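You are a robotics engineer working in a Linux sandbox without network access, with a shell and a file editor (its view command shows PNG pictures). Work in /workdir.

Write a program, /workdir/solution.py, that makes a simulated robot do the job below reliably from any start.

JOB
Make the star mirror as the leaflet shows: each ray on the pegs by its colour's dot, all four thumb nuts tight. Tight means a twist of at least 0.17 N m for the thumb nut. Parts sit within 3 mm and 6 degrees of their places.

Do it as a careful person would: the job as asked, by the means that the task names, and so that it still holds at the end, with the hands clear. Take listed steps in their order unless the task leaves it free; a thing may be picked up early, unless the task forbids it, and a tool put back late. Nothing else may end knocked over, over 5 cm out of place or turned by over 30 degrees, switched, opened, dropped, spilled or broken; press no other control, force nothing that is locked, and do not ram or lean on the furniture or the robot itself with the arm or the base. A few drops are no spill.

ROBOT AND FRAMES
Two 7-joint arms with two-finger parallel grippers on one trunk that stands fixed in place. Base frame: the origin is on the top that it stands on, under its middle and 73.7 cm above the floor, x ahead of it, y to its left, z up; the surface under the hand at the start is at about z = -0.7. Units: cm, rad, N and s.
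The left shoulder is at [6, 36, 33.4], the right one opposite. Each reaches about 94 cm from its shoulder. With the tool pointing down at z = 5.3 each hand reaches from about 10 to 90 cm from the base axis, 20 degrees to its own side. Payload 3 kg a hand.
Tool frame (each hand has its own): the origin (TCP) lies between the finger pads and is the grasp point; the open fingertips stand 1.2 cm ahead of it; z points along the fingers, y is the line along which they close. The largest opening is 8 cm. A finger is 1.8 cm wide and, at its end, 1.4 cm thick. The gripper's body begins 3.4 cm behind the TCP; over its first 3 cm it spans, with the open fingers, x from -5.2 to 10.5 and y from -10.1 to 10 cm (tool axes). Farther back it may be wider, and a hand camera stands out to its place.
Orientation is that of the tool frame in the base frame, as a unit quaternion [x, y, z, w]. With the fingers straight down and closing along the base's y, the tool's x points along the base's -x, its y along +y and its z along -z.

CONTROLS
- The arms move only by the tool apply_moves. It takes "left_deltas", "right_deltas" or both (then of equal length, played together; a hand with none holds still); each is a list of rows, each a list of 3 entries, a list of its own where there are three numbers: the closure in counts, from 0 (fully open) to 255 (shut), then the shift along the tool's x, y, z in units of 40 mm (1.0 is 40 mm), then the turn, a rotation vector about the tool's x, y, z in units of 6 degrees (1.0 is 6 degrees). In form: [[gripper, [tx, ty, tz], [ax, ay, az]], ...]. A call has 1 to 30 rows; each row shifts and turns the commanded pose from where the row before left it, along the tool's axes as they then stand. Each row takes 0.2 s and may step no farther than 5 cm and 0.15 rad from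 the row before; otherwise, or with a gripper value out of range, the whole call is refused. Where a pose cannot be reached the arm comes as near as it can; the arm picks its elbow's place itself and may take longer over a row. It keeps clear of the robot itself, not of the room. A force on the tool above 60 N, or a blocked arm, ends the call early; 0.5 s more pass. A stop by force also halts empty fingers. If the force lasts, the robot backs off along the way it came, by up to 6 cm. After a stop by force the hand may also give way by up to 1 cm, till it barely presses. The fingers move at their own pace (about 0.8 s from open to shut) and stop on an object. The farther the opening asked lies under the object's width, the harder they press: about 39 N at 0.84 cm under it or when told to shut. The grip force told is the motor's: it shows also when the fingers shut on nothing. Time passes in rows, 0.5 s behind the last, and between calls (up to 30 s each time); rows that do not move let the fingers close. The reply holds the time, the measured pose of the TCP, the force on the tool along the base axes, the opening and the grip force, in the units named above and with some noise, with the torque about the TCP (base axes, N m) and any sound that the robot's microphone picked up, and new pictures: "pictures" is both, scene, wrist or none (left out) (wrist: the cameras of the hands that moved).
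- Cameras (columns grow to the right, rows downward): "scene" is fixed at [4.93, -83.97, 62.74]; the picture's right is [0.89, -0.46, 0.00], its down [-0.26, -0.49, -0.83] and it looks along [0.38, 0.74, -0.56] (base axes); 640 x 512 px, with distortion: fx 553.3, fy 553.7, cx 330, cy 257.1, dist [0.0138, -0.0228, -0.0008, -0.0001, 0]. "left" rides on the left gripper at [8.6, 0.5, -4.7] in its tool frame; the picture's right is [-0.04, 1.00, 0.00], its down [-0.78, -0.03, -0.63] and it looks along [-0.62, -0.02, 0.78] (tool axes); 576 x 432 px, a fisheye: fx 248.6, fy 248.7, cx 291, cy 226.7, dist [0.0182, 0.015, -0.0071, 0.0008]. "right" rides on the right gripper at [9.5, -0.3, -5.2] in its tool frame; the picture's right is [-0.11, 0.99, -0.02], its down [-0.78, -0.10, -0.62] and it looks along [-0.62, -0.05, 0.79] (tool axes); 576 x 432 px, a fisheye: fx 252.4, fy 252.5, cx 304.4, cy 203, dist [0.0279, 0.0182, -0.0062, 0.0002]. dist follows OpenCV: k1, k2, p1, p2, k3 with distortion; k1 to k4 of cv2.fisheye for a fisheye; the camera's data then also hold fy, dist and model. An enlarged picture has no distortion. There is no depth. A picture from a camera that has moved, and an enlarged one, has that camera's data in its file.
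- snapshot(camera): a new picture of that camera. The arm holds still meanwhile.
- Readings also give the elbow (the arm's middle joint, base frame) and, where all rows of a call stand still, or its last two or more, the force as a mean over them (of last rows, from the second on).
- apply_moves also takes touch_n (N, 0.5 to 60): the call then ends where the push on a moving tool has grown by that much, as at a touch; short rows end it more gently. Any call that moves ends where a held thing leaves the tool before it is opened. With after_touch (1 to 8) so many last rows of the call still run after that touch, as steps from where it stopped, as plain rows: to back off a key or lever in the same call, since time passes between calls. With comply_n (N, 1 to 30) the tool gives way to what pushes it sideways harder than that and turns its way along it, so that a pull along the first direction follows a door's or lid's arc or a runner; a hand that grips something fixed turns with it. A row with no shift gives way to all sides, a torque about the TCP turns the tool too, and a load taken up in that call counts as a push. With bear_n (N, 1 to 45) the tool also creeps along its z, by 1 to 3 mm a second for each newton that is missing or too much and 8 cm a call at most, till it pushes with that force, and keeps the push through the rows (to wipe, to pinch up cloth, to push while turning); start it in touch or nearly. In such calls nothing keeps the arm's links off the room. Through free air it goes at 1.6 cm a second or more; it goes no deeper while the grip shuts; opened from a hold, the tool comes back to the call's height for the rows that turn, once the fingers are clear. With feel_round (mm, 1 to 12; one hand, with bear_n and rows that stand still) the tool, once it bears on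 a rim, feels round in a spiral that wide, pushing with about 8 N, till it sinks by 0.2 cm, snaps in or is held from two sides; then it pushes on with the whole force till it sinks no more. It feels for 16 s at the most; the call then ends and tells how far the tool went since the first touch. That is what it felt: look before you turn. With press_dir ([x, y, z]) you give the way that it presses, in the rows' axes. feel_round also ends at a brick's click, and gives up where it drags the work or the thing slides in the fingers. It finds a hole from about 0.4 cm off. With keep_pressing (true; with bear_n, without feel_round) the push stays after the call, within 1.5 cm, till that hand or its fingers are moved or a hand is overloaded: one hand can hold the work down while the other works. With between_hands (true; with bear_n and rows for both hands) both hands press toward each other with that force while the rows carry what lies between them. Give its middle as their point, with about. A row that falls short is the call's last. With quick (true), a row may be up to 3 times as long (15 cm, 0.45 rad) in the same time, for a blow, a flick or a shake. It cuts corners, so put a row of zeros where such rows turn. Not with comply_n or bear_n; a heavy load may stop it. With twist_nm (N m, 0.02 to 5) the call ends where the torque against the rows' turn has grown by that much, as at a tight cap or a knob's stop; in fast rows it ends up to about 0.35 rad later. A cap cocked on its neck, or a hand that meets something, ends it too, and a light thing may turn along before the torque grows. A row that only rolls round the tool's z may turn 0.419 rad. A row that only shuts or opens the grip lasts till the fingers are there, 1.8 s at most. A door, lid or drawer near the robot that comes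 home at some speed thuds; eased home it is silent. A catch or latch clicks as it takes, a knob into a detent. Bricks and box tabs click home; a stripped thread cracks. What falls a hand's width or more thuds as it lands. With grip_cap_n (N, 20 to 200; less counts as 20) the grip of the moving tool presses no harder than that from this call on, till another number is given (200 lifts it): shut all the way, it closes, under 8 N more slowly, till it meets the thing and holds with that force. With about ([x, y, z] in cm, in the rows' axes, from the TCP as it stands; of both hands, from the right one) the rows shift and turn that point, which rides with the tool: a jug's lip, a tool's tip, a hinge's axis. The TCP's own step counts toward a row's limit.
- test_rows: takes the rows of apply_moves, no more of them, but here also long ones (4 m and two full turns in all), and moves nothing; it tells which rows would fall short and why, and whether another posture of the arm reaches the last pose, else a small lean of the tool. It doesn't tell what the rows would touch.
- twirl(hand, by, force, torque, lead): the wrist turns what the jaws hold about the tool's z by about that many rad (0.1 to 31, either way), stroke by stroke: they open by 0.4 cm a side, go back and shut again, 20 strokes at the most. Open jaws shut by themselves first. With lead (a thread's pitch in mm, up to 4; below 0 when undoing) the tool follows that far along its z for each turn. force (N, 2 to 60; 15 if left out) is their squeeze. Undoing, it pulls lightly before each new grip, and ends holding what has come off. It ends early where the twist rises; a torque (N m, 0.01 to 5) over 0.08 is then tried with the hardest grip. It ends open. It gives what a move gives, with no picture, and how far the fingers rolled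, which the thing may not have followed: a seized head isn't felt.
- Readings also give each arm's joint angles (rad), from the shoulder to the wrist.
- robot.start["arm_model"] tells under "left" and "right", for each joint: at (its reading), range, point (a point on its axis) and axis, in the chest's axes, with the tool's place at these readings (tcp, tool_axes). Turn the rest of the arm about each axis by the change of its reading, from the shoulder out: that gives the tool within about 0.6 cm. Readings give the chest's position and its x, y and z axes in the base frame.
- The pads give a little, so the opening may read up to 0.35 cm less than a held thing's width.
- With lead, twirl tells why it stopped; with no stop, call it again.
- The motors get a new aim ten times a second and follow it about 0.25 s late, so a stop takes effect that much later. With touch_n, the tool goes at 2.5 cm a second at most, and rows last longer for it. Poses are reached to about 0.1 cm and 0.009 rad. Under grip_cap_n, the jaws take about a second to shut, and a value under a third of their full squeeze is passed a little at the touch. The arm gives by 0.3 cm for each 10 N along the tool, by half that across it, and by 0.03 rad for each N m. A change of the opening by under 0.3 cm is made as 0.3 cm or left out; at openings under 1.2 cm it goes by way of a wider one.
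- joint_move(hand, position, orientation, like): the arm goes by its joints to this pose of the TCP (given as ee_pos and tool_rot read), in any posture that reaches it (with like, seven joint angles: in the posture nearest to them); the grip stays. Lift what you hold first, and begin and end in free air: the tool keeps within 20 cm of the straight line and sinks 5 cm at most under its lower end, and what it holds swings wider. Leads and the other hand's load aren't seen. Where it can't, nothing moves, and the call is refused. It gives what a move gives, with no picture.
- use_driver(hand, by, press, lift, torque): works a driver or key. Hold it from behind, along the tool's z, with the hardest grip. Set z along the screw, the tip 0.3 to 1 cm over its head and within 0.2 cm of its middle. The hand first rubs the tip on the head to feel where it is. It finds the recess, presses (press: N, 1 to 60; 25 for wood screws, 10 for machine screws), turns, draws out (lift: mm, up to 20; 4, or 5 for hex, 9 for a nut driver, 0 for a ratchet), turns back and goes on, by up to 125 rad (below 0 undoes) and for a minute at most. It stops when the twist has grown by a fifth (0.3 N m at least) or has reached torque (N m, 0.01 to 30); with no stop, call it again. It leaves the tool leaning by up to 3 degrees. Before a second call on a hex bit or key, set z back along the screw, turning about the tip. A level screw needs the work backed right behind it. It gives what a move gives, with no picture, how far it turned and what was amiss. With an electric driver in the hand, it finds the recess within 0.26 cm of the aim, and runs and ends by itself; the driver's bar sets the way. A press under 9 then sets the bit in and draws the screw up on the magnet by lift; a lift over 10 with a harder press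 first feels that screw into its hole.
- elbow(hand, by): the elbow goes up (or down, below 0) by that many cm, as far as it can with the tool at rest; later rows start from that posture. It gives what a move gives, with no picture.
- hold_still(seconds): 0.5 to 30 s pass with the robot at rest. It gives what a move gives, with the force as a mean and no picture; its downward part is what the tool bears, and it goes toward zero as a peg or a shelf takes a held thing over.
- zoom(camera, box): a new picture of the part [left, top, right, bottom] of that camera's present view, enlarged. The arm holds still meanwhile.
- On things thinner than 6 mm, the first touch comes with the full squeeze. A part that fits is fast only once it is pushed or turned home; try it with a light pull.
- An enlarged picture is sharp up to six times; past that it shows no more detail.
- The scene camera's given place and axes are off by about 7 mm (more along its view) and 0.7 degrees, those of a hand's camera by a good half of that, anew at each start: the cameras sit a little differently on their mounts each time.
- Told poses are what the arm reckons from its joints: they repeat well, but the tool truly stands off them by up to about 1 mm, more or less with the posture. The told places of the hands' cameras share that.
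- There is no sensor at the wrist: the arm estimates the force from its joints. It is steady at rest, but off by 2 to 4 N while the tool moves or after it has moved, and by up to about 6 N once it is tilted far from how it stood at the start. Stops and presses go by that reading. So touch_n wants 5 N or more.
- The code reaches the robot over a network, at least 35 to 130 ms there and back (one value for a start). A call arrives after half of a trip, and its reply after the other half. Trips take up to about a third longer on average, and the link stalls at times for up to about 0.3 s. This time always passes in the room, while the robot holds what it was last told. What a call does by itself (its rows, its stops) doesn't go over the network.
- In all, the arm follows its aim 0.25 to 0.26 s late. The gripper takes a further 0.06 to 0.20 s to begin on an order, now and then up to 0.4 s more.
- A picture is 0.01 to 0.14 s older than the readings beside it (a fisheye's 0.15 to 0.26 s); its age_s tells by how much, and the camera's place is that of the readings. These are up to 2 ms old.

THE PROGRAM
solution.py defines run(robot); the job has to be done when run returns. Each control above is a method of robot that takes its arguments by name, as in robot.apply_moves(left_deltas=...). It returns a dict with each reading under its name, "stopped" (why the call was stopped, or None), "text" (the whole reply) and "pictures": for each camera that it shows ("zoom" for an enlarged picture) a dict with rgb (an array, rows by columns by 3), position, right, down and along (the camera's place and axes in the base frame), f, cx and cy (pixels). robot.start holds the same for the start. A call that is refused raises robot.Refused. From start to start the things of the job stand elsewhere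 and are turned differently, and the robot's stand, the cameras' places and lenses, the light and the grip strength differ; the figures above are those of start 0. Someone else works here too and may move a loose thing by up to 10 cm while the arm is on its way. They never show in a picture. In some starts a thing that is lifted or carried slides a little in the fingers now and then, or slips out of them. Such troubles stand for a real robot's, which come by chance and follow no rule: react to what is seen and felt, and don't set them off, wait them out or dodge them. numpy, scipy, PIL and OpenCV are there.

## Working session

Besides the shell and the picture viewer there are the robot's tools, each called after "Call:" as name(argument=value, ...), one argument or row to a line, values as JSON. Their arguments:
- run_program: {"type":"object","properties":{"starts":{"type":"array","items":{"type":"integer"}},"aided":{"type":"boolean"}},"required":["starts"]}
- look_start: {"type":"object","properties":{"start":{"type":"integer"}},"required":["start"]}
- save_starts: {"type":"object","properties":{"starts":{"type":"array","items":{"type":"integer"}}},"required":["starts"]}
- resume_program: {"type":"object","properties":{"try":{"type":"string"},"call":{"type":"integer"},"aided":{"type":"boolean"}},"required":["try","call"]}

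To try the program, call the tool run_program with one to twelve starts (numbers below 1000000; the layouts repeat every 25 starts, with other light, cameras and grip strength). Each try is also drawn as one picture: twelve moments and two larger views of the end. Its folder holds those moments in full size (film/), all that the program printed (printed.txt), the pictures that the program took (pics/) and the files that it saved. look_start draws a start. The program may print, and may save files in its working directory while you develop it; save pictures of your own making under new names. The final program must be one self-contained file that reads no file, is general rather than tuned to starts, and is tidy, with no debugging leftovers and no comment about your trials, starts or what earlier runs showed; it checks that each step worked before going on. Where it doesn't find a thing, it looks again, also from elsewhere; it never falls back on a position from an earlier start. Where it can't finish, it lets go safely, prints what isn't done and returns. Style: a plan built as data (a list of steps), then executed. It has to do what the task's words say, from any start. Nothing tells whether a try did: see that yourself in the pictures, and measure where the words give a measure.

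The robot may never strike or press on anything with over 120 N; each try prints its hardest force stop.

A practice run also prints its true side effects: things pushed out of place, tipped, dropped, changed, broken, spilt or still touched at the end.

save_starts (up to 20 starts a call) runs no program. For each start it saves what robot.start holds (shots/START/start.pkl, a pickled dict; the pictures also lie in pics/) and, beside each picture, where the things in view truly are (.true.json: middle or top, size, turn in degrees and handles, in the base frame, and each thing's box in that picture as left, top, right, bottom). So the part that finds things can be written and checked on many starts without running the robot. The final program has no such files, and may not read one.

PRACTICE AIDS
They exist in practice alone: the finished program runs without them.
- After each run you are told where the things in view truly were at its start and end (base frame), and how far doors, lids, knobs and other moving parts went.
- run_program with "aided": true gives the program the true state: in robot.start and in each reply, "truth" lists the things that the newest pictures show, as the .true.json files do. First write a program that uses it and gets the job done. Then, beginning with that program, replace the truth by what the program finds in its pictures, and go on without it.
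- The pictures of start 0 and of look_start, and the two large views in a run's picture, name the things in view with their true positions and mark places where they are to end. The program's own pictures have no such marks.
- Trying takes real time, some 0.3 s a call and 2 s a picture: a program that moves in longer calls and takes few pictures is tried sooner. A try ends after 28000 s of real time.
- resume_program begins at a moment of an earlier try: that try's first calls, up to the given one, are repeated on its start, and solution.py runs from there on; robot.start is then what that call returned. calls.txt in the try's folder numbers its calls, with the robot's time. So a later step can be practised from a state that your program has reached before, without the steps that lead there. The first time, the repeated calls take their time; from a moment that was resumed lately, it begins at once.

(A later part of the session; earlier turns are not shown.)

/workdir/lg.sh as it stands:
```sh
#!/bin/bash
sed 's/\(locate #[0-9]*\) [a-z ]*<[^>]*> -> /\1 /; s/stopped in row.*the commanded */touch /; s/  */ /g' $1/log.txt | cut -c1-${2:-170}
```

```bash
cd /workdir && cat src/g_find.py src/h_bench.py
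```

```text
# ---------------------------------------------------------------- finding things

SURE = 0.8                                          # a score that needs no second guess
LYING = np.array([2, 2, 0.3, 0.02, 0.02, 0.5])      # how far a pose may be off: shifts and turns
LOOSE = np.array([2, 2, 1.0, 0.3, 0.3, 0.5])


class Chart:
    """A view redrawn as a flat map of a plane, for matching outlines at every place at once."""

    def __init__(self, view, plane, half, cell):
        self.view, self.plane, self.cell = view, plane, cell
        self.half = np.ceil(np.broadcast_to(half, 2) / cell).astype(int)
        x, y = np.meshgrid(*[np.arange(-n, n + 1) * cell for n in self.half])
        self.points = apply(plane, np.stack([x, y, 0 * x], -1))
        self.pixels = view.project(self.points)
        self.open = view.shows(self.pixels) & ~view.behind_hand(self.points)
        self.blur = max(0.4 * cell * view.magnification(plane[:3, 3]), 0.3)
        rgb = self.draw(view.soft)
        gx, gy = (cv2.Sobel(rgb, -1, *order) / 4 for order in ((1, 0), (0, 1)))
        energy = (gx * gx + gy * gy).sum(-1)
        strength = self.open / (energy + (4 + 0.08 * rgb.max(-1)) ** 2)
        field = np.stack([(gx * gx - gy * gy).sum(-1), 2 * (gx * gy).sum(-1)], -1) * strength[..., None]
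        self.grain = cv2.GaussianBlur(field.astype(np.float32), (0, 0), 0.6)

    def draw(self, image):
        return self.view.sample(cv2.GaussianBlur(image, (0, 0), self.blur), self.pixels)

    def sweep(self, image, spots, values):
        """Sums values times the image at spots (cm), for every shift of the spots."""
        spots = np.rint(spots / self.cell).astype(int)
        size = np.abs(spots).max(0)
        stamp = np.zeros((*(2 * size[::-1] + 1), values.shape[1]), np.float32)
        np.add.at(stamp, tuple((spots + size).T[::-1]), values)
        return sum(cv2.filter2D(image[..., k], -1, stamp[..., k], borderType=cv2.BORDER_CONSTANT)
                   for k in range(values.shape[1])) / len(spots)

    def matches(self, kind, frames, count, allowed, apart=0.0):
        """The best places for a thing turned like one of the frames: (score, frame) pairs."""
        shape, eye = kind.shape, apply(inverse(self.plane), self.view.frame[:3, 3])
        face = shape.face()
        tint = self.draw(self.view.tint(kind.colour))
        rise = np.stack([cv2.Sobel(tint, -1, *order) / 4 for order in ((1, 0), (0, 1))], -1)
        rise *= (self.open / np.hypot(norm(rise), 0.1))[..., None]
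        tint = (np.minimum(tint / 0.35, 1) * self.open)[..., None]
        found, wanted = [], allowed(self.points)
        for frame in frames:
            def onto(points):
                points = apply(inverse(self.plane) @ frame, points)
                return (points - points[:, 2:] * (eye - points) / (eye - points)[:, 2:])[:, :2]

            points, normals, _, fades = shape.facing(apply(inverse(frame), self.view.frame[:3, 3]))
            spots = onto(points)
            x, y = unit(onto(points + 0.01 * np.cross(UP, normals)) - spots).T
            score = 0.6 * (self.sweep(self.grain, spots, np.c_[y * y - x * x, -2 * x * y])
                           + np.maximum(self.sweep(rise, spots, np.c_[-y * fades, x * fades]), 0))
            if not kind.glossy:
                score *= self.sweep(tint, onto(face), np.ones((len(face), 1)))
            peaks = wanted & (score > 0.12) & (score == cv2.dilate(score, np.ones((7, 7))))
            for place, value in zip(self.points[peaks], score[peaks]):
                found.append((value, place, frame))
        best = []
        for value, place, frame in sorted(found, key=lambda f: -f[0]):
            if len(best) < count and all(norm(place - taken) >= apart for _, taken, _ in best):
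                best.append((value, place, frame))
        return [(value, shifted(frame, place - self.plane[:3, 3])) for value, place, frame in best]


@dataclass
class Sighting:
    frame: np.ndarray
    score: float            # the share of its outline in sight that the picture confirms


def solve(edges, misses, start, spread, slack):
    """The unknowns that best bring edges onto their matches, heedless of those over slack pixels off."""
    unknowns, trust = np.array(start), np.concatenate([e.weights for e in edges])
    for _ in range(2):
        off = misses(unknowns)
        rates = np.stack([(misses(unknowns + step) - off) / 1e-4 for step in 1e-4 * np.eye(len(start))], 1)
        step = np.zeros(len(start))
        for _ in range(6):
            weighed = rates.T * trust / (slack ** 2 + (off + rates @ step) ** 2)
            step = -np.linalg.solve(weighed @ rates + np.diag(spread ** -2), weighed @ off + unknowns / spread ** 2)
        unknowns += step
    return unknowns


def fit(kind, frame, view, spread, reaches, others=()):
    """Moves a thing's outline onto the edges in a view."""
    pivot = pose(kind.shape.middle)
    start, six = frame @ pivot, np.zeros(6)
    eye, size = inverse(view.frame) @ start, view.magnification(start[:3, 3])
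    spread = np.r_[spread[:5], min(spread[5], 1 / kind.folds)]

    def misses(six):
        return edges.misses(eye @ nudge(six) @ inverse(pivot))

    for reach in reaches:
        edges = view.edges(kind, frame, reach, others)
        six = solve([edges], misses, six, spread, max(0.7, 0.35 * reach * size))
        frame = start @ nudge(six) @ inverse(pivot)
    agree = np.sqrt(edges.weights) * (np.abs(misses(six)) < 0.7 + 0.015 * size)
    top = agree[edges.points[:, 2] > kind.shape.high[2] - 0.01]
    edge_on = unit(apply(inverse(frame), view.frame[:3, 3]))[2] < 0.25
    if edge_on or top.sum() <= 0.15 * len(top):
        return Sighting(frame, 0)
    return Sighting(frame, agree.sum() / max(len(agree), 0.15 * len(kind.shape.points)))


def colour_share(kind, frame, view, others=()):
    """How much of a thing's face shows its colour."""
    points = apply(frame, kind.shape.face())
    pixels = view.project(points)
    pixels = pixels[view.shows(pixels) & ~view.hides(points, others)]
    return (view.sample(view.tint(kind.colour), pixels[None]) > 0.2).mean() if len(pixels) else 0


def crown(kind):
    """The middle of a thing's top, in its own frame."""
    return np.array([*kind.shape.middle[:2], kind.shape.high[2]])


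def attitudes(kind, frame, cell, yaw_range, tilt=0.0):
    """The frame turned about the thing's crown in even steps, and tilted to all sides."""
    top, step = pose(crown(kind)), 4 * cell / kind.shape.radius
    steps = round(min(yaw_range, np.pi / kind.folds) / step)
    leans = polar(tilt, np.arange(8 if tilt else 1) * np.pi / 4)
    return [frame @ top @ nudge(np.r_[0, 0, 0, lean]) @ flat((0, 0, 0), k * step) @ inverse(top)
            for lean in leans for k in range(-steps, steps + 1)]


def locate(kind, frame, view, within, yaw_range, spread=LOOSE, tilts=(), others=()):
    """Finds a thing that is within some cm and rad of a pose, or else tilted or off in depth."""
    cell = max(0.02 + 0.018 * kind.shape.radius, 1 / view.magnification(frame[:3, 3]))
    top = apply(frame, crown(kind))
    chart = Chart(view, pose(top), within + 1.3 * kind.shape.radius + kind.shape.high[2], cell)
    sight, best = unit(top - view.frame[:3, 3]), Sighting(frame, 0)

    def starts():
        guesses = [(0, 0)] + [(0, depth) for depth in (-0.7, 0.7) if tilts] + [(tilt, 0) for tilt in tilts]
        for tilt, depth in guesses:
            frames = attitudes(kind, shifted(frame, depth * sight), cell, yaw_range, tilt)
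            yield from (start for _, start in chart.matches(kind, frames, 3, lambda p: norm(p - top) < within))
            if not tilt and not depth:
                yield frame

    for start in starts():
        sighting = fit(kind, start, view, spread, cell * np.array([4, 3, 2, 1.4, 1, 0.6]), others)
        if not kind.glossy:
            sighting.score *= min(1, colour_share(kind, sighting.frame, view, others) / 0.7)
        if sighting.score > best.score and abs(sighting.frame[2, 3] - frame[2, 3]) < 3 * spread[2]:
            best = sighting
        if best.score > SURE:
            return best
    if kind.glossy:
        best.score += min(0.12, colour_share(kind, best.frame, view, others) / 2)
    return best


def spot(kind, view, plane, half, allowed):
    """Likely places of things of a kind that lie on a plane: (score, frame) pairs."""
    cell = 0.06 + 0.035 * kind.shape.radius
    chart = Chart(view, plane @ pose(crown(kind)), half, cell)
    return chart.matches(kind, attitudes(kind, plane, cell, np.pi), kind.count + 2, allowed, 1.8)


# ---------------------------------------------------------------- what lies where

FOUND = 0.55        # the least score of a thing that counts as seen


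@dataclass(eq=False)
class Seat:
    """Where a part belongs, on the nominal backboard."""
    kind: str
    frame: np.ndarray
    folds: int = 1          # in how many ways the hand may be turned there
    floor: float = -0.1     # the fingertips go no lower than this
    proud: float = 0.0      # the part stands this much higher until it is screwed down


@dataclass(eq=False)
class Part:
    kind: Kind
    frame: np.ndarray
    seat: Seat = None       # set once the part is seen to lie there

    @property
    def centre(self):
        return apply(self.frame, self.kind.shape.middle)

    @property
    def top(self):
        return apply(self.frame, self.kind.shape.points)[:, 2].max()


class Bench:
    """Finds the backboard and the parts with the hand cameras and keeps track of them."""

    def __init__(self, body):
        self.body = body
        self.cameras = {hand: Camera(body.now["pictures"][hand], body.tool(hand)) for hand in HANDS}
        self.nominal = make_kit()
        self.board, self.parts = None, []
        self.rescale(0.95)

    def rescale(self, scale):
        self.scale = scale
        self.kit = {name: kind.scaled(scale) for name, kind in self.nominal.items()}

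    def on_board(self, frame):
        """Turns a pose on the nominal backboard into one in the base frame."""
        return self.board @ pose(frame[:3, 3] * self.scale, frame[:3, :3])

    def solids(self, but=None):
        return [(part.kind.shape, part.frame) for part in self.parts if part is not but]

    def look(self, hand, centre=None, radius=0.0):
        """A picture by a hand's camera; with a centre, enlarged around that place."""
        body, camera = self.body, self.cameras[hand]
        body.rest(hand)
        if centre is not None:
            eye = inverse(body.tool(hand) @ camera.mount)
            seen = apply(eye, centre)
            pixels = camera.lens.pixels(seen + polar(radius, np.arange(8) * np.pi / 4))
            size = np.array(camera.lens.rgb.shape[1::-1])
            box = np.clip([pixels.min(0), pixels.max(0)], 0, size - 1).astype(int)
            if seen[2] > 0.4 * norm(seen) and np.diff(box, axis=0).min() > 12:
                picture = body.call("zoom", camera=hand, box=box.ravel().tolist())["pictures"]["zoom"]
                return View(picture, camera, body.width(hand))
        return View(body.call("snapshot", camera=hand)["pictures"][hand], camera, body.width(hand))

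    def sight(self, hand, kind, frame, within, yaw_range, **options):
        """Looks closely for a part near a pose. A tilt too slight to be measured counts as none."""
        middle = kind.shape.middle
        view = self.look(hand, apply(frame, middle), 1.05 * kind.shape.radius + within)
        found = locate(kind, frame, view, within, yaw_range, **options)
        if tilt_of(found.frame) * kind.shape.radius < 0.11:
            found.frame = flat(apply(found.frame, middle), yaw_of(found.frame)) @ pose(-middle)
        return found

    def shades(self, view, image, points):
        """The mean of an image in small patches of the backboard, given by their nominal places."""
        patches = points[:, None] + polar(0.2, np.arange(6))
        return view.sample(image, view.project(apply(self.board, patches * self.scale))).mean(1)

    def find_board(self):
        kind = self.kit["backboard"]
        for shift in LOOKOUT_SHIFTS:
            self.body.park(shift)
            spots = []
            for hand in HANDS:
                found = spot(kind, self.look(hand), pose((40, 0, 1)), (35, 60), lambda p: p[..., 0] > 10)
                spots += [(abs(frame[1, 3] - self.body.tool(hand)[1, 3]), hand, frame) for _, frame in found[:1]]
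            for _, hand, frame in sorted(spots, key=lambda s: s[0]):
                view = self.look(hand, frame[:3, 3], 14)
                sighting = locate(kind, frame, view, 2, np.pi, spread=LYING * (1, 1, 10, 1, 1, 1))
                if sighting.score > FOUND:
                    self.board = sighting.frame
                    corners = np.arange(8) * np.pi / 4
                    brown = corners[self.shades(view, view.soft, polar(STRAP_DOT, corners)).sum(1).argmin()]
                    self.board = self.body.room = flat(frame[:3, 3], yaw_of(sighting.frame) + brown)
                    return
        raise Trouble("the backboard is nowhere in sight")

    def calibrate(self, hand):
        """Measures a camera's mount and colour cast, and the board's pose and scale, from several sides."""
        body, camera, kind = self.body, self.cameras[hand], self.kit["backboard"]
        side, views, seen = SIDE[hand], [], []
        for y, z, yaw in ((5, 19, 0), (5, 10, 0), (-4, 10, 0), (0, 9, -1.2), (0, 9, 1.2), (0, 8, 0)):
            place = self.board[:3, 3] + (0, side * y, z)
            place[0] += max(0, 33 - norm(place[:2] - body.arms[hand].shoulder[:2]))
            body.travel(hand, [pointing_down(place, side * yaw)])
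            view = self.look(hand, self.board[:3, 3], 9.5)
            sighting = locate(kind, self.board, view, 2.5, 0.05, tilts=(0,))
            if sighting.score > FOUND:
                views.append(view)
                seen.append(inverse(view.frame) @ sighting.frame)
        if len(views) < 5:
            raise Trouble(f"the {hand} camera does not see the backboard well")

        def costs(x):
            mount, board = camera.told_mount @ nudge(x[:6]), self.board @ flat(x[6:9], x[9])
            gaps = [gap(board, view.tool @ mount @ pose(frame[:3, 3] * (1 + x[10]), frame[:3, :3]))
                    for view, frame in zip(views, seen)]
            return np.r_[(gaps / np.repeat([0.02, 0.002], 3)).ravel(), x[:6] / np.repeat([0.5, 0.01], 3)]

        x = least_squares(costs, np.zeros(11), method="lm").x
        camera.mount, self.board = camera.told_mount @ nudge(x[:6]), self.board @ flat(x[6:9], x[9])
        self.rescale(self.scale * (1 + x[10]))
        white = np.median([self.shades(view, view.soft, polar(3.4, RAY_ANGLES)) for view in views], (0, 1))
        camera.white = (white / white.max()).astype(np.float32)
        self.feel_height(hand)

    def feel_height(self, hand):
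        """Touches the board's middle with the fingertips, which ties the camera's heights to theirs."""
        body, centre = self.body, self.board[:3, 3]
        way = body.easiest(hand, [[pointing_down(centre + (TIP + z) * UP, yaw) for z in (6, 2)] for yaw in STUD_ANGLES])
        body.open_to(hand, 0.6)
        body.travel(hand, way)
        body.slide(hand, way[1])
        if not body.slide(hand, shifted(way[1], -4 * UP), 0.2, TOUCH):
            raise Trouble("the fingers did not find the backboard")
        rise = (body.tool(hand)[2, 3] - TIP - centre[2]) * UP
        self.board = body.room = shifted(self.board, rise)
        self.cameras[hand].mount = shifted(self.cameras[hand].mount, -rise)
        body.slide(hand, way[0])

    def measure(self):
        """Finds the backboard and calibrates both cameras on it, the nearer one last."""
        body = self.body
        for hand in HANDS:
            body.rise(hand, 8)
            body.open_to(hand, 8)
        self.find_board()
        for hand in sorted(HANDS, key=lambda hand: hand == self.near_hand()):
            body.park()
            self.calibrate(hand)

    def near_hand(self):
        return HANDS[int(self.body.room[1, 3] < 0)]

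    def refresh_board(self, hand):
        """Measures the board anew, which also takes up the arm's own error in this posture."""
        kind, view = self.kit["backboard"], self.look(hand)
        spread = np.array([0.1, 0.1, 0.05, 0.0002, 0.0002, 0.01])
        sighting = max((fit(kind, self.board, view, spread, (*wide, 0.3, 0.2, 0.1), self.solids())
                        for wide in ((), (0.8, 0.5))), key=lambda s: s.score)
        if sighting.score > FOUND:
            before, self.board = self.board, flat(sighting.frame[:3, 3], yaw_of(sighting.frame))
            for part in self.parts:
                if part.seat:
                    part.frame = self.board @ inverse(before) @ part.frame

    def overlook(self):
        """Brings a camera to where it sees all of the backboard, and tells whose it is."""
        body, hand = self.body, self.near_hand()
        tool = pointing_down(body.room[:3, 3] + (3, 0, 16), 0, 20 * DEG)
        if norm(gap(tool, body.tool(hand))) > 0.5:
            body.park()
            body.open_to(hand, 8)
            body.travel(hand, [tool])
            self.refresh_board(hand)
        return hand

    def dot_colours(self):
        view = self.look(self.overlook(), self.board[:3, 3], 11)
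        pink, teal = (self.shades(view, view.tint(colour), polar(RAY_DOT, RAY_ANGLES)) for colour in ("pink", "teal"))
        if (pink > teal).sum() != 4:
            raise Trouble("the colours of the dots are not clear")
        return ["pink" if more else "teal" for more in pink > teal]

    def revisit(self, hand, part, within, yaw_range):
        """Looks at a part again and tells how far it has moved; forgets it if it is not there."""
        sighting = self.sight(hand, part.kind, part.frame, within, yaw_range, tilts=(0.3,), others=self.solids(but=part))
        if sighting.score < FOUND:
            self.parts.remove(part)
            raise Trouble(f"the {part.kind.name} is not seen where it was expected")
        moved, part.frame = norm(sighting.frame[:3, 3] - part.frame[:3, 3]), sighting.frame
        return moved

    def offsets(self, part, seat):
        """How far a part is off a seat: sideways, by its turn (at its rim), and upward (at its highest)."""
        off, radius = inverse(self.on_board(seat.frame)) @ part.frame, part.kind.shape.radius
        return np.array([norm(off[:2, 3]), radius * abs(wrap(yaw_of(off), 2 * np.pi / part.kind.folds)),
                         off[2, 3] + radius * tilt_of(off)])

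    def knows(self, kind, frame, view):
        """Whether what looks like a new part is a known one of its kind, or the eye of the strap."""
        for part in self.parts:
            if part.kind is kind or part.kind.name == "hanger strap":
                points = apply(inverse(part.frame) @ frame, kind.shape.face())
                eyes = np.broadcast_to(apply(inverse(part.frame), view.frame[:3, 3]), points.shape)
                if (part.kind.shape.stops(eyes, points - eyes).mean() > 0.45
                        or norm(part.centre - apply(frame, kind.shape.middle)) < 1.5):
                    return True
        return False

    def lacking(self, kinds):
        return [kind for kind in kinds if sum(part.kind is kind for part in self.parts) < kind.count]

    def take_stock(self):
        """Finds all the parts, the nuts last, when the strap is known."""
        _, *large, nuts = self.kit.values()
        self.survey(large)
        self.survey([nuts])

    def survey(self, kinds):
        """Looks over the table, from several places if need be, for the parts not yet known."""
        places = [(0, -25, -0.8), (0, 25, -0.8), (0, 0, 0.4), (0, -45, -0.8), (0, 45, -0.8)]
        tiles = apply(self.board, places + [(-20, y, -1.5) for y in (-25, 25, -45, 45, 0)])

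        def allowed(points):
            return apply(inverse(self.board), points)[..., 0] < 24

        for shift, crosswise, tile in itertools.product(LOOKOUT_SHIFTS, (False, True), tiles):
            if not self.lacking(kinds):
                return
            hand = HANDS[int((tile[1] < 0) != crosswise)]
            self.body.park(shift)
            self.body.open_to(hand, 8)
            view = self.look(hand, tile, 19)
            for kind in self.lacking(kinds):
                for score, frame in spot(kind, view, flat(tile, yaw_of(self.board)), 20, allowed):
                    if score > 0.26 and self.lacking([kind]) and not self.knows(kind, frame, view):
                        sighting = self.sight(hand, kind, frame, 1.2, 0.2 * kind.folds, tilts=(0.3, 0.6))
                        if sighting.score > FOUND and not self.knows(kind, sighting.frame, view):
                            self.parts.append(Part(kind, sighting.frame))
```

```bash
cd /workdir && ./lg.sh runs/032_start101 200 | sed -n 290,330p; echo ......; ./lg.sh runs/032_start136 170 | sed -n 136,330p; cat x6.py
```

```text
fit clamp ring @557 #461
 survey [clamp ring] @557 #461
 choose clamp ring<43.46 -26.38 1.16 y-9.2 t0.0> clamp ring -> {right clamp ring<43.46 -26.38 1.16 y-9.2 t0.0> <2.77 -2.77 1.25 y-135.0 t0.0>}
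 pick {right clamp ring<43.46 -26.38 1.16 y-9.2 t0.0> <2.77 -2.77 1.25 y-135.0 t0.0>} @563 #463
 locate #467 S0.94<43.43 -26.42 1.22 y-9.1 t0.1> d [-0.03 -0.05 0.06 -0.03 -0.04 0.06] 0.1s
 locate #470 S0.94<43.41 -26.39 1.23 y-9.1 t0.1> d [-0.02 0.02 0.01 -0.04 -0.05 0. ] 0.1s
 closed 3.34 44.10 [-0.5 1.2 0.1] <45.73 -29.54 2.47 y-144.3 t0.2> [ 0.23 -0.04 0.11 -0.54]
 insert {right clamp ring<43.41 -26.39 1.23 y-9.1 t0.0> <2.77 -2.77 1.25 y-135.0 t0.0>} clamp ring @578 #474
 locate #476 S0.92<43.30 -26.37 7.24 y-9.3 t0.1> d [-0.02 0.02 -0. 0.02 0.11 -0. ] 0.1s
 ODD DROP clamp ring 0.50 <42.91 -10.81 8.74 y-137.8 t0.3>
 closed 0.00 22.20 [ 0.2 -1.2 -2.3] <42.89 -10.83 8.69 y-137.9 t0.3> [ 0.55 0.04 -0.04 -0.11]
 !! insert Trouble('the held thing left the tool')
 !! fit Trouble('the held thing left the tool')
Trouble: the held thing left the tool
recover @583 #479
fit clamp ring @584 #480
 survey [clamp ring] @584 #480
 locate #485 S0.90<40.29 -8.03 0.47 y-2.6 t0.0> d [-0.07 0.03 -0.1 0.03 -0.03 0.31] 0.3s
 choose clamp ring<40.29 -8.03 0.47 y-2.6 t0.0> clamp ring -> {right clamp ring<40.29 -8.03 0.47 y-2.6 t0.0> <2.77 -2.77 1.25 y-135.0 t0.0>}
 pick {right clamp ring<40.29 -8.03 0.47 y-2.6 t0.0> <2.77 -2.77 1.25 y-135.0 t0.0>} @589 #485
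 locate #489 S0.92<40.29 -8.01 0.44 y-2.6 t0.0> d [-0.01 0.02 -0.03 -0. -0.03 0.05] 0.1s
 locate #492 S0.92<40.30 -7.99 0.43 y-2.6 t0.0> d [ 0.01 0.02 -0.01 -0. -0.02 -0.01] 0.1s
 #494 apply_moves touch <42.88 -10.87 2.45 y-137.7 t0.2>
 !! pick Trouble('a finger met something beside the clamp ring')
 !! fit Trouble('a finger met something beside the clamp ring')
Trouble: a finger met something beside the clamp ring
recover @601 #494
fit clamp ring @602 #495
 survey [clamp ring] @602 #495
 choose clamp ring<40.30 -7.99 0.43 y-2.6 t0.0> clamp ring -> {right clamp ring<40.30 -7.99 0.43 y-2.6 t0.0> <-2.77 -2.77 1.25 y135.0 t0.0>}
 pick {right clamp ring<40.30 -7.99 0.43 y-2.6 t0.0> <-2.77 -2.77 1.25 y135.0 t0.0>} @605 #496
 locate #499 S0.92<40.30 -7.97 0.44 y-2.6 t0.0> d [-0. 0.02 0.01 0.03 0. -0.01] 0.1s
 locate #503 S0.93<40.30 -7.99 0.44 y-2.6 t0.0> d [-0. -0.02 0. 0.05 -0.01 0.03] 0.1s
 #505 apply_moves touch <37.43 -10.66 2.44 y132.5 t0.1>
 !! pick Trouble('a finger met something beside the clamp ring')
 !! fit Trouble('a finger met something beside the clamp ring')
Trouble: a finger met something beside the clamp ring
recover @616 #505
fit clamp ring @617 #506
 survey [clamp ring] @617 #506
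 choose clamp ring<40.30 -7.99 0.44 y-2.6 t0.0> clamp ring -> {right clamp ring<40.30 -7.99 0.44 y-2.6 t0.0> <2.77 2.77 1.25 y135.0 t0.0>}
......
 locate #246 S0.80<34.48 34.29 0.85 y-8.9 t0.3> d [-0.06 -0.06 0.06 -0.31 0.12 -0.18] 0.1s
 locate #249 S0.88<34.48 34.31 0.89 y-8.8 t0.2> d [-0. 0.02 0.04 -0.16 0.07 0.02] 0.1s
 closed 1.21 31.80 [-0.5 0. -1.2] <34.75 34.28 1.84 y170.9 t0.0> [ 1.12 0.1 -0.11 1.39]
 insert {right teal ray<34.48 34.31 0.89 y-8.8 t0.0> <0.24 0.00 0.96 y180.0 t0.0>} teal ray at 67.5 @283 #253
 locate #255 S0.82<34.48 34.24 6.84 y-9.3 t0.7> d [-0.02 -0.04 -0.03 -0.63 -0.26 -0.21] 0.1s
 ODD DROP teal ray at 67.5 0.50 <38.78 27.08 7.85 y-126.0 t0.2>
 closed 0.00 23.60 [-0.8 2.1 -0.4] <38.78 27.08 7.83 y-125.5 t0.1> [ 1.01 0.1 -0.1 0.2 ]
 !! insert Trouble('the held thing left the tool')
 !! fit Trouble('the held thing left the tool')
Trouble: the held thing left the tool
recover @289 #258
fit teal ray at 67.5 @291 #260
 survey [teal ray] @291 #260
 locate #269 S0.88<38.77 26.86 0.99 y54.2 t11.2> d [ 0.03 0.54 0.82 8.7 7.05 -6.33] 0.1s
 choose teal ray<38.77 26.86 0.99 y54.2 t11.2> teal ray at 67.5 -> {left teal ray<38.77 26.86 0.99 y54.2 t11.2> <0.24 0.00 0.96 y180.0 t0.0>}
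 pick {left teal ray<38.77 26.86 0.99 y54.2 t11.2> <0.24 0.00 0.96 y180.0 t0.0>} @300 #269
 locate #273 S0.83<38.70 26.89 1.12 y54.3 t11.3> d [-0.03 0.09 0.12 -0.05 0.07 0.11] 0.1s
 locate #276 S0.84<38.68 26.90 1.09 y54.3 t11.1> d [-0. 0.02 -0.04 -0.18 -0.09 0.02] 0.1s
 closed 1.29 31.90 [ 2.3 -0.5 1.6] <39.02 27.10 2.01 y-125.3 t11.0> [ 0.32 -0.03 0.29 0.95]
 insert {left teal ray<38.68 26.90 1.09 y54.3 t11.1> <0.24 0.00 0.96 y180.0 t0.0>} teal ray at 67.5 @314 #280
 locate #282 S0.76<39.24 26.86 7.07 y54.6 t10.9> d [ 0.01 -0.01 -0.04 -0.58 0.25 0.03] 1.0s
 board #285 0.89 [-0.07 -0. 0.03 1.5 ] 
 locate #288 S0.80<42.51 19.80 3.38 y55.5 t0.5> d [-0.02 0. 0. 0.32 0.37 -0.02] 1.2s
 #290 apply_moves touch <42.68 20.04 3.10 y-124.5 t0.5>
 board #293 0.88 [-0.01 -0. -0. 0.02] 
 locate #296 S0.39<42.36 19.69 3.73 y55.6 t4.4> d [-0.16 0.02 0.33 2.56 3.62 -0.05] 1.1s
 !! insert Trouble('the teal ray does not sit in the fingers as it should')
 !! fit Trouble('the teal ray does not sit in the fingers as it should')
Trouble: the teal ray does not sit in the fingers as it should
recover @329 #296
fit teal ray at 67.5 @340 #301
 survey [teal ray] @340 #301
 locate #308 S0.87<38.67 26.89 0.82 y54.1 t10.6> d [-0.18 0.2 0.63 9.36 4.85 2.7 ] 0.1s
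 choose teal ray<38.67 26.89 0.82 y54.1 t10.6> teal ray at 67.5 -> {left teal ray<38.67 26.89 0.82 y54.1 t10.6> <-1.79 0.00 1.01 y180.0 t0.0>}
 pick {left teal ray<38.67 26.89 0.82 y54.1 t10.6> <-1.79 0.00 1.01 y180.0 t0.0>} @346 #308
 locate #312 S0.85<38.61 26.89 0.89 y54.2 t10.5> d [-0.04 0.06 0.05 -0.14 0.06 0.11] 0.1s
 locate #315 S0.82<38.62 26.91 0.85 y54.2 t10.3> d [ 0.03 0. -0.04 -0.14 -0.11 0.01] 0.1s
 #317 apply_moves touch p <37.90 25.44 2.64 y-125.8 t10.3>
 !! pick Trouble('a finger met something beside the teal ray')
 !! fit Trouble('a finger met something beside the teal ray')
Trouble: a finger met something beside the teal ray
recover @358 #317
fit teal ray at 67.5 @359 #318
 survey [teal ray] @359 #318
 choose teal ray<38.62 26.91 0.85 y54.2 t10.3> teal ray at 67.5 -> {left teal ray<38.62 26.91 0.85 y54.2 t10.3> <0.24 0.00 0.96 y-0.0 t0.0>}
 pick {left teal ray<38.62 26.91 0.85 y54.2 t10.3> <0.24 0.00 0.96 y-0.0 t0.0>} @362 #319
 locate #322 S0.84<38.59 26.85 0.84 y54.2 t10.3> d [-0.06 -0.02 -0.01 0.14 -0.3 0.02] 0.1s
 locate #325 S0.88<38.57 26.83 0.87 y54.2 t10.4> d [-0.03 0.01 0.02 0.1 0.01 -0.01] 0.2s
 closed 1.21 31.90 [-0.1 -1.3 0.7] <38.91 27.03 1.79 y54.2 t10.2> [ 0.25 0.01 0.02 -1.96]
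 insert {left teal ray<38.57 26.83 0.87 y54.2 t10.4> <0.24 0.00 0.96 y-0.0 t0.0>} teal ray at 67.5 @376 #329
 locate #331 S0.89<39.07 26.67 6.87 y54.1 t9.7> d [-0.04 -0.02 -0.02 -0.51 -0.23 -0.1 ] 0.1s
 board #334 0.72 [-0. 0. 0. -0.07] 
 locate #337 S0.92<42.44 19.81 3.33 y55.5 t0.3> d [-0.01 0. 0.04 -0.11 0.12 0.04] 0.1s
 #339 apply_moves touch <42.66 20.08 2.97 y55.7 t0.8>
 board #342 0.69 [ 0.01 -0.02 0. -0.07] 
 locate #345 S0.92<42.44 19.82 3.52 y56.6 t12.6> d [ 0.02 0.04 0.14 4.86 11.29 0.5 ] 0.1s
 #347 apply_moves touch p <42.56 19.90 3.48 y55.5 t11.4>
 board #350 0.83 [-0. 0.01 0.01 -0. ] 
 locate #353 S0.90<42.36 19.75 3.38 y55.4 t3.7> d [ 0.02 -0. 0.03 2.47 2.97 -0.17] 0.1s
 #355 apply_moves touch p <42.22 19.90 3.85 y56.1 t15.6>
 board #358 0.91 [-0.01 -0.01 -0.01 0.02] 
 locate #361 S0.89<42.43 19.62 3.37 y55.2 t0.9> d [-0.02 -0.01 0.02 0.72 0.8 -0.1 ] 0.1s
 #363 apply_moves touch p <42.41 19.79 3.62 y56.1 t15.6>
 board #366 0.88 [0.02 0. 0.02 0.06] 
 locate #369 S0.90<42.57 19.75 3.42 y54.4 t5.9> d [-0.05 0.02 -0.01 4.39 3.91 -0.94] 0.1s
 board #377 0.86 [-0.01 -0.01 -0.02 -0.43] 
 !! insert Trouble('the teal ray slipped out of the fingers')
 !! fit Trouble('the teal ray slipped out of the fingers')
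Trouble: the teal ray slipped out of the fingers
recover @421 #378
fit teal ray at 67.5 @423 #380
 survey [teal ray] @423 #380
 locate #387 S0.87<42.12 19.67 2.08 y75.9 t19.5> d [ 0.17 0.86 1.88 8.1 17.69 -7.11] 0.1s
 board #390 0.86 [-0.04 -0.01 0.01 0.02] 
 locate #391 S0.80<41.98 19.68 2.19 y75.9 t19.6> d [-0.06 0.15 0.08 0.16 0.03 -0.02] 1.1s
 offsets [0.51 2.02 3.09]
 confirm left teal ray<42.12 19.67 2.08 y75.9 t19.5> teal ray at 67.5 -> False
 choose teal ray<41.98 19.68 2.19 y75.9 t19.6> teal ray at 67.5 -> {left teal ray<41.98 19.68 2.19 y75.9 t19.6> <0.24 0.00 0.96 y180.0 t0.0>}
 pick {left teal ray<41.98 19.68 2.19 y75.9 t19.6> <0.24 0.00 0.96 y180.0 t0.0>} @437 #392
 locate #396 S0.80<42.01 19.70 2.16 y76.0 t19.5> d [ 0.03 -0.02 -0.02 -0.38 0.01 0.1 ] 1.3s
 locate #399 S0.85<42.01 19.72 2.16 y76.0 t19.5> d [ 0.02 0. -0. -0.03 -0.03 -0.01] 0.1s
 closed 1.21 32.30 [ 5.7 -1.3 1.8] <42.48 20.16 3.01 y-104.4 t19.4> [0.26 0.12 0.78 0.93]
 insert {left teal ray<42.01 19.72 2.16 y76.0 t19.5> <0.24 0.00 0.96 y180.0 t0.0>} teal ray at 67.5 @452 #403
 locate #405 S0.85<42.57 20.61 8.18 y74.9 t15.5> d [ 0.06 -0.04 0.07 -6.63 -2.85 -0.67] 0.1s
 board #408 0.92 [ 0.01 0.02 -0.03 0.49] 
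 locate #411 S0.82<42.43 19.79 3.34 y55.9 t0.1> d [-0.01 -0.02 0. 0.21 -0.21 0.31] 0.1s
 #413 apply_moves touch <42.70 19.98 2.50 y-123.4 t7.2>
 board #416 0.95 [-0. -0.01 -0.01 0.01] 
 locate #419 S0.85<42.42 19.74 3.28 y56.8 t4.8> d [-0.07 0.03 0. 3.22 3.51 0.8 ] 0.1s
 #421 apply_moves touch <42.69 19.98 2.53 y-124.3 t3.5>
 board #424 0.95 [ 0.02 0.02 0.03 -0.14] 
 locate #427 S0.80<42.38 19.77 3.30 y55.5 t1.3> d [-0.03 0.03 0.06 -1.23 0.07 0.09] 0.1s
 #430 apply_moves touch <42.57 20.00 2.53 y-124.7 t4.4>
 board #433 0.95 [ 0. 0.01 -0. -0.01] 
 locate #436 S0.80<42.65 19.66 3.26 y55.5 t0.2> d [ 0.04 -0.05 0.01 0.06 0.09 -0.02] 0.1s
 #439 apply_moves touch <42.65 19.88 2.54 y-124.7 t4.4>
 board #442 0.95 [-0.03 -0.01 -0.01 -0.03] 
 locate #445 S0.80<42.73 19.87 3.39 y55.5 t0.2> d [ 0. 0.05 0.04 -0.07 0.21 -0. ] 0.1s
 #448 apply_moves touch <42.80 20.02 2.52 y-124.7 t4.4>
 board #451 0.95 [ 0.02 0. -0.01 -0.16] 
 locate #454 S0.81<42.61 19.96 3.37 y55.5 t0.3> d [-0.02 0.03 0.01 -0.16 0.25 0.02] 0.1s
 #458 apply_moves touch <42.67 20.11 2.54 y-124.7 t4.4>
 !! insert Trouble('the teal ray does not go onto its seat')
 !! fit Trouble('the teal ray does not go onto its seat')
Trouble: the teal ray does not go onto its seat
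recover @512 #459
 #461 apply_moves touch <42.39 20.28 3.33 y-104.0 t19.7>
fit teal ray at 67.5 @521 #463
 survey [teal ray] @521 #463
 locate #470 S0.84<42.17 20.01 1.26 y86.7 t6.0> d [ 0.33 0.73 1.07 3.32 5.02 -6.13] 0.1s
 board #473 0.87 [ 0. 0.03 0.03 -0.05] 
 locate #474 S0.88<42.08 20.02 1.34 y86.6 t6.3> d [-0. 0.1 0.07 0.07 0.25 -0.09] 0.1s
 offsets [0.46 3.05 0.94]
 confirm left teal ray<42.17 20.01 1.26 y86.7 t6.0> teal ray at 67.5 -> False
 choose teal ray<42.08 20.02 1.34 y86.6 t6.3> teal ray at 67.5 -> {left teal ray<42.08 20.02 1.34 y86.6 t6.3> <-1.79 0.00 1.01 y180.0 t0.0>}
 pick {left teal ray<42.08 20.02 1.34 y86.6 t6.3> <-1.79 0.00 1.01 y180.0 t0.0>} @533 #475
 locate #479 S0.86<42.08 20.00 1.34 y86.7 t6.2> d [-0.02 0. 0. -0.13 -0.03 0.13] 0.1s
 locate #482 S0.83<42.07 20.00 1.35 y86.7 t6.2> d [ 0.01 0.01 0.01 -0.07 0. -0.02] 0.1s
 #484 apply_moves touch p <42.05 18.33 2.69 y-93.5 t6.3>
 closed 1.21 32.00 [-0.2 -0.8 1.4] <42.03 18.32 2.70 y-93.5 t6.3> [0.35 0.13 0.39 1.59]
 insert {left teal ray<42.07 20.00 1.35 y86.7 t6.2> <-1.79 0.00 1.01 y180.0 t0.0>} teal ray at 67.5 @546 #486
 locate #488 S0.87<42.19 20.37 7.27 y87.3 t6.2> d [ 0.06 0.02 -0.2 -0.07 -0.06 0.81] 0.1s
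 board #491 0.94 [-0.02 0.01 -0.01 -0.03] 
 locate #494 S0.73<42.48 19.83 3.29 y54.9 t0.6> d [-0.05 -0.01 0.01 -0.59 -0.09 -0.14] 1.2s
 #496 apply_moves touch <41.46 18.36 2.64 y-125.7 t0.2>
 board #500 0.94 [ 0.03 -0.02 -0.01 -0.03] 
 locate #501 S0.88<42.55 19.83 1.30 y55.1 t6.1> d [ 0.03 -0.06 0.3 -0.05 6.09 -0.02] 0.1s
 offsets [0.04 0. 0.9 ]
 confirm left teal ray<42.48 19.84 1.01 y55.2 t0.0> teal ray at 67.5 -> False
 !! fit Trouble('the teal ray did not settle on its seat')
Trouble: the teal ray did not settle on its seat
recover @561 #501
fit teal ray at 67.5 @561 #501
 survey [teal ray] @561 #501
 board #506 0.88 [-0. 0. 0.01 -0.05] 
 locate #507 S0.88<42.56 19.82 1.31 y55.1 t6.1> d [ 0. -0.01 0. -0.01 0.02 -0.08] 0.1s
 offsets [0.05 0. 0.9 ]
 confirm left teal ray<42.55 19.83 1.30 y55.1 t6.1> teal ray at 67.5 -> False
 choose teal ray<42.56 19.82 1.31 y55.1 t6.1> teal ray at 67.5 -> {left teal ray<42.56 19.82 1.31 y55.1 t6.1> <0.24 0.00 0.96 y180.0 t0.0>}
 pick {left teal ray<42.56 19.82 1.31 y55.1 t6.1> <0.24 0.00 0.96 y180.0 t0.0>} @571 #508
 locate #512 S0.84<42.54 19.83 1.29 y55.1 t6.2> d [-0. 0.02 -0.02 0.02 0.04 0.08] 0.1s
 locate #515 S0.83<42.51 19.85 1.33 y55.1 t6.2> d [-0. 0.03 0.04 -0.33 0.01 -0.02] 0.1s
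 #517 apply_moves touch p <42.75 20.14 2.29 y-124.8 t6.4>
 closed 1.21 31.70 [0.6 1.3 2.2] <42.75 20.14 2.30 y-124.8 t6.4> [0.32 0.11 0.41 0.98]
 insert {left teal ray<42.51 19.85 1.33 y55.1 t6.2> <0.24 0.00 0.96 y180.0 t0.0>} teal ray at 67.5 @585 #519
 locate #521 S0.81<42.65 20.18 7.25 y55.5 t6.1> d [ 0.01 0. -0.1 -0.12 -0.3 0.3 ] 0.1s
 board #524 0.95 [ 0.01 0.02 -0. 0.02] 
 locate #527 S0.78<42.49 19.83 3.38 y55.2 t1.0> d [ 0. -0.03 0.03 -1.03 0.1 -0.07] 1.3s
 #529 apply_moves touch <42.73 20.02 2.45 y-125.1 t0.3>
 board #533 0.92 [-0.01 -0. 0.01 0.01] 
 locate #534 S0.85<42.56 19.82 1.29 y55.0 t5.5> d [ 0.03 -0.04 0.29 -0.03 5.42 -0.04] 0.1s
 offsets [0.06 0. 0.81]
 confirm left teal ray<42.52 19.82 1.00 y55.1 t0.0> teal ray at 67.5 -> False
 !! fit Trouble('the teal ray did not settle on its seat')
Trouble: the teal ray did not settle on its seat
recover @599 #534
fit teal ray at 67.5 @599 #534
 survey [teal ray] @599 #534
 board #539 0.86 [-0. -0.01 -0.02 -0.02] 
 locate #540 S0.88<42.58 19.83 1.23 y55.0 t5.3> d [ 0.02 -0.01 -0.05 -0.04 -0.11 -0.07] 0.1s
 offsets [0.08 0.01 0.77]
 confirm left teal ray<42.56 19.82 1.29 y55.0 t5.5> teal ray at 67.5 -> False
 choose teal ray<42.58 19.83 1.23 y55.0 t5.3> teal ray at 67.5 -> {left teal ray<42.58 19.83 1.23 y55.0 t5.3> <-1.79 0.00 1.01 y180.0 t0.0>}
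 pick {left teal ray<42.58 19.83 1.23 y55.0 t5.3> <-1.79 0.00 1.01 y180.0 t0.0>} @610 #541
 locate #545 S0.86<42.56 19.82 1.26 y55.0 t5.5> d [-0.02 0.01 0.02 0.07 0.12 0.06] 0.1s
 locate #548 S0.84<42.56 19.83 1.28 y55.0 t5.5> d [ 0.01 0.01 0.03 -0.2 -0.01 -0. ] 0.1s
 #550 apply_moves touch p <41.66 18.42 2.72 y-125.0 t5.1>
 closed 1.21 31.50 [ 0.5 -0.6 1.8] <41.62 18.52 2.70 y-125.0 t5.1> [0.36 0.12 0.34 1.09]
 insert {left teal ray<42.56 19.83 1.28 y55.0 t5.5> <-1.79 0.00 1.01 y180.0 t0.0>} teal ray at 67.5 @623 #552
 locate #554 S0.84<42.69 20.05 7.32 y55.2 t6.2> d [-0.06 -0.04 -0.23 -0.05 0.82 0.22] 0.1s
 board #557 0.90 [-0. -0.01 -0. 0.04] 
 locate #560 S0.74<42.49 19.81 3.28 y54.8 t0.3> d [-0.01 0. 0. -0.24 -0.12 -0.05] 1.1s
 #562 apply_moves touch <41.43 18.38 2.73 y-125.0 t1.0>
 board #566 0.89 [-0.01 0.02 0. 0.02] 
 locate #567 S0.88<42.46 19.82 1.26 y55.4 t5.3> d [-0.01 0.03 0.28 -0.03 5.28 0.32] 0.1s
 offsets [0.03 0.03 0.79]
 confirm left teal ray<42.49 19.81 0.99 y55.1 t0.0> teal ray at 67.5 -> False
 !! fit Trouble('the teal ray did not settle on its seat')
Trouble: the teal ray did not settle on its seat
recover @637 #567
Not done:
 fit the teal ray at 67.5 degrees from the brown dot
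 fit the teal ray at 157.5 degrees from the brown dot
 fit the teal ray at 247.5 degrees from the brown dot
 fit the teal ray at 337.5 degrees from the brown dot
 fit the hanger strap at 0 degrees from the brown dot
 fit the mirror
 fit the pink ray at 22.5 degrees from the brown dot
 fit the pink ray at 112.5 degrees from the brown dot
 fit the pink ray at 202.5 degrees from the brown dot
 fit the pink ray at 292.5 degrees from the brown dot
 fit the teal ray at 67.5 degrees from the brown dot
 fit the teal ray at 157.5 degrees from the brown dot
 fit the teal ray at 247.5 degrees from the brown dot
 fit the teal ray at 337.5 degrees from the brown dot
_travel=Body.travel
DROP=dict(seen=set(),P=dict(ray=.3,strap=.5,mirror=.4,ring=.5,nut=.35))
def travel(self,hand,way):
    f=sys._getframe(1)
    if f.f_code.co_name=='insert':
        seat=f.f_locals['seat']; rng=DROP.setdefault('rng',np.random.default_rng(int(self.robot.start['left_ee_pos'][2]*100)))
        if id(seat) not in DROP['seen']:
            DROP['seen'].add(id(seat)); u,s=rng.random(),rng.choice([0,.3,.5,.7,1])
            if u<DROP['P'][seat.kind.split()[-1]]:
                a=self.tool(hand); g=gap(a,way[0])
                if s:
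                    try: _travel(self,hand,[way[0] if s==1 else pose(a[:3,3]+s*(way[0][:3,3]-a[:3,3]),way[0][:3,:3])])
                    except Trouble: pass
                say('ODD DROP',seat,s,self.tool(hand))
                self.open_to(hand,self.width(hand)+.8); self.open_to(hand,0); raise Trouble('the held thing left the tool')
    return _travel(self,hand,way)
Body.travel=travel
```

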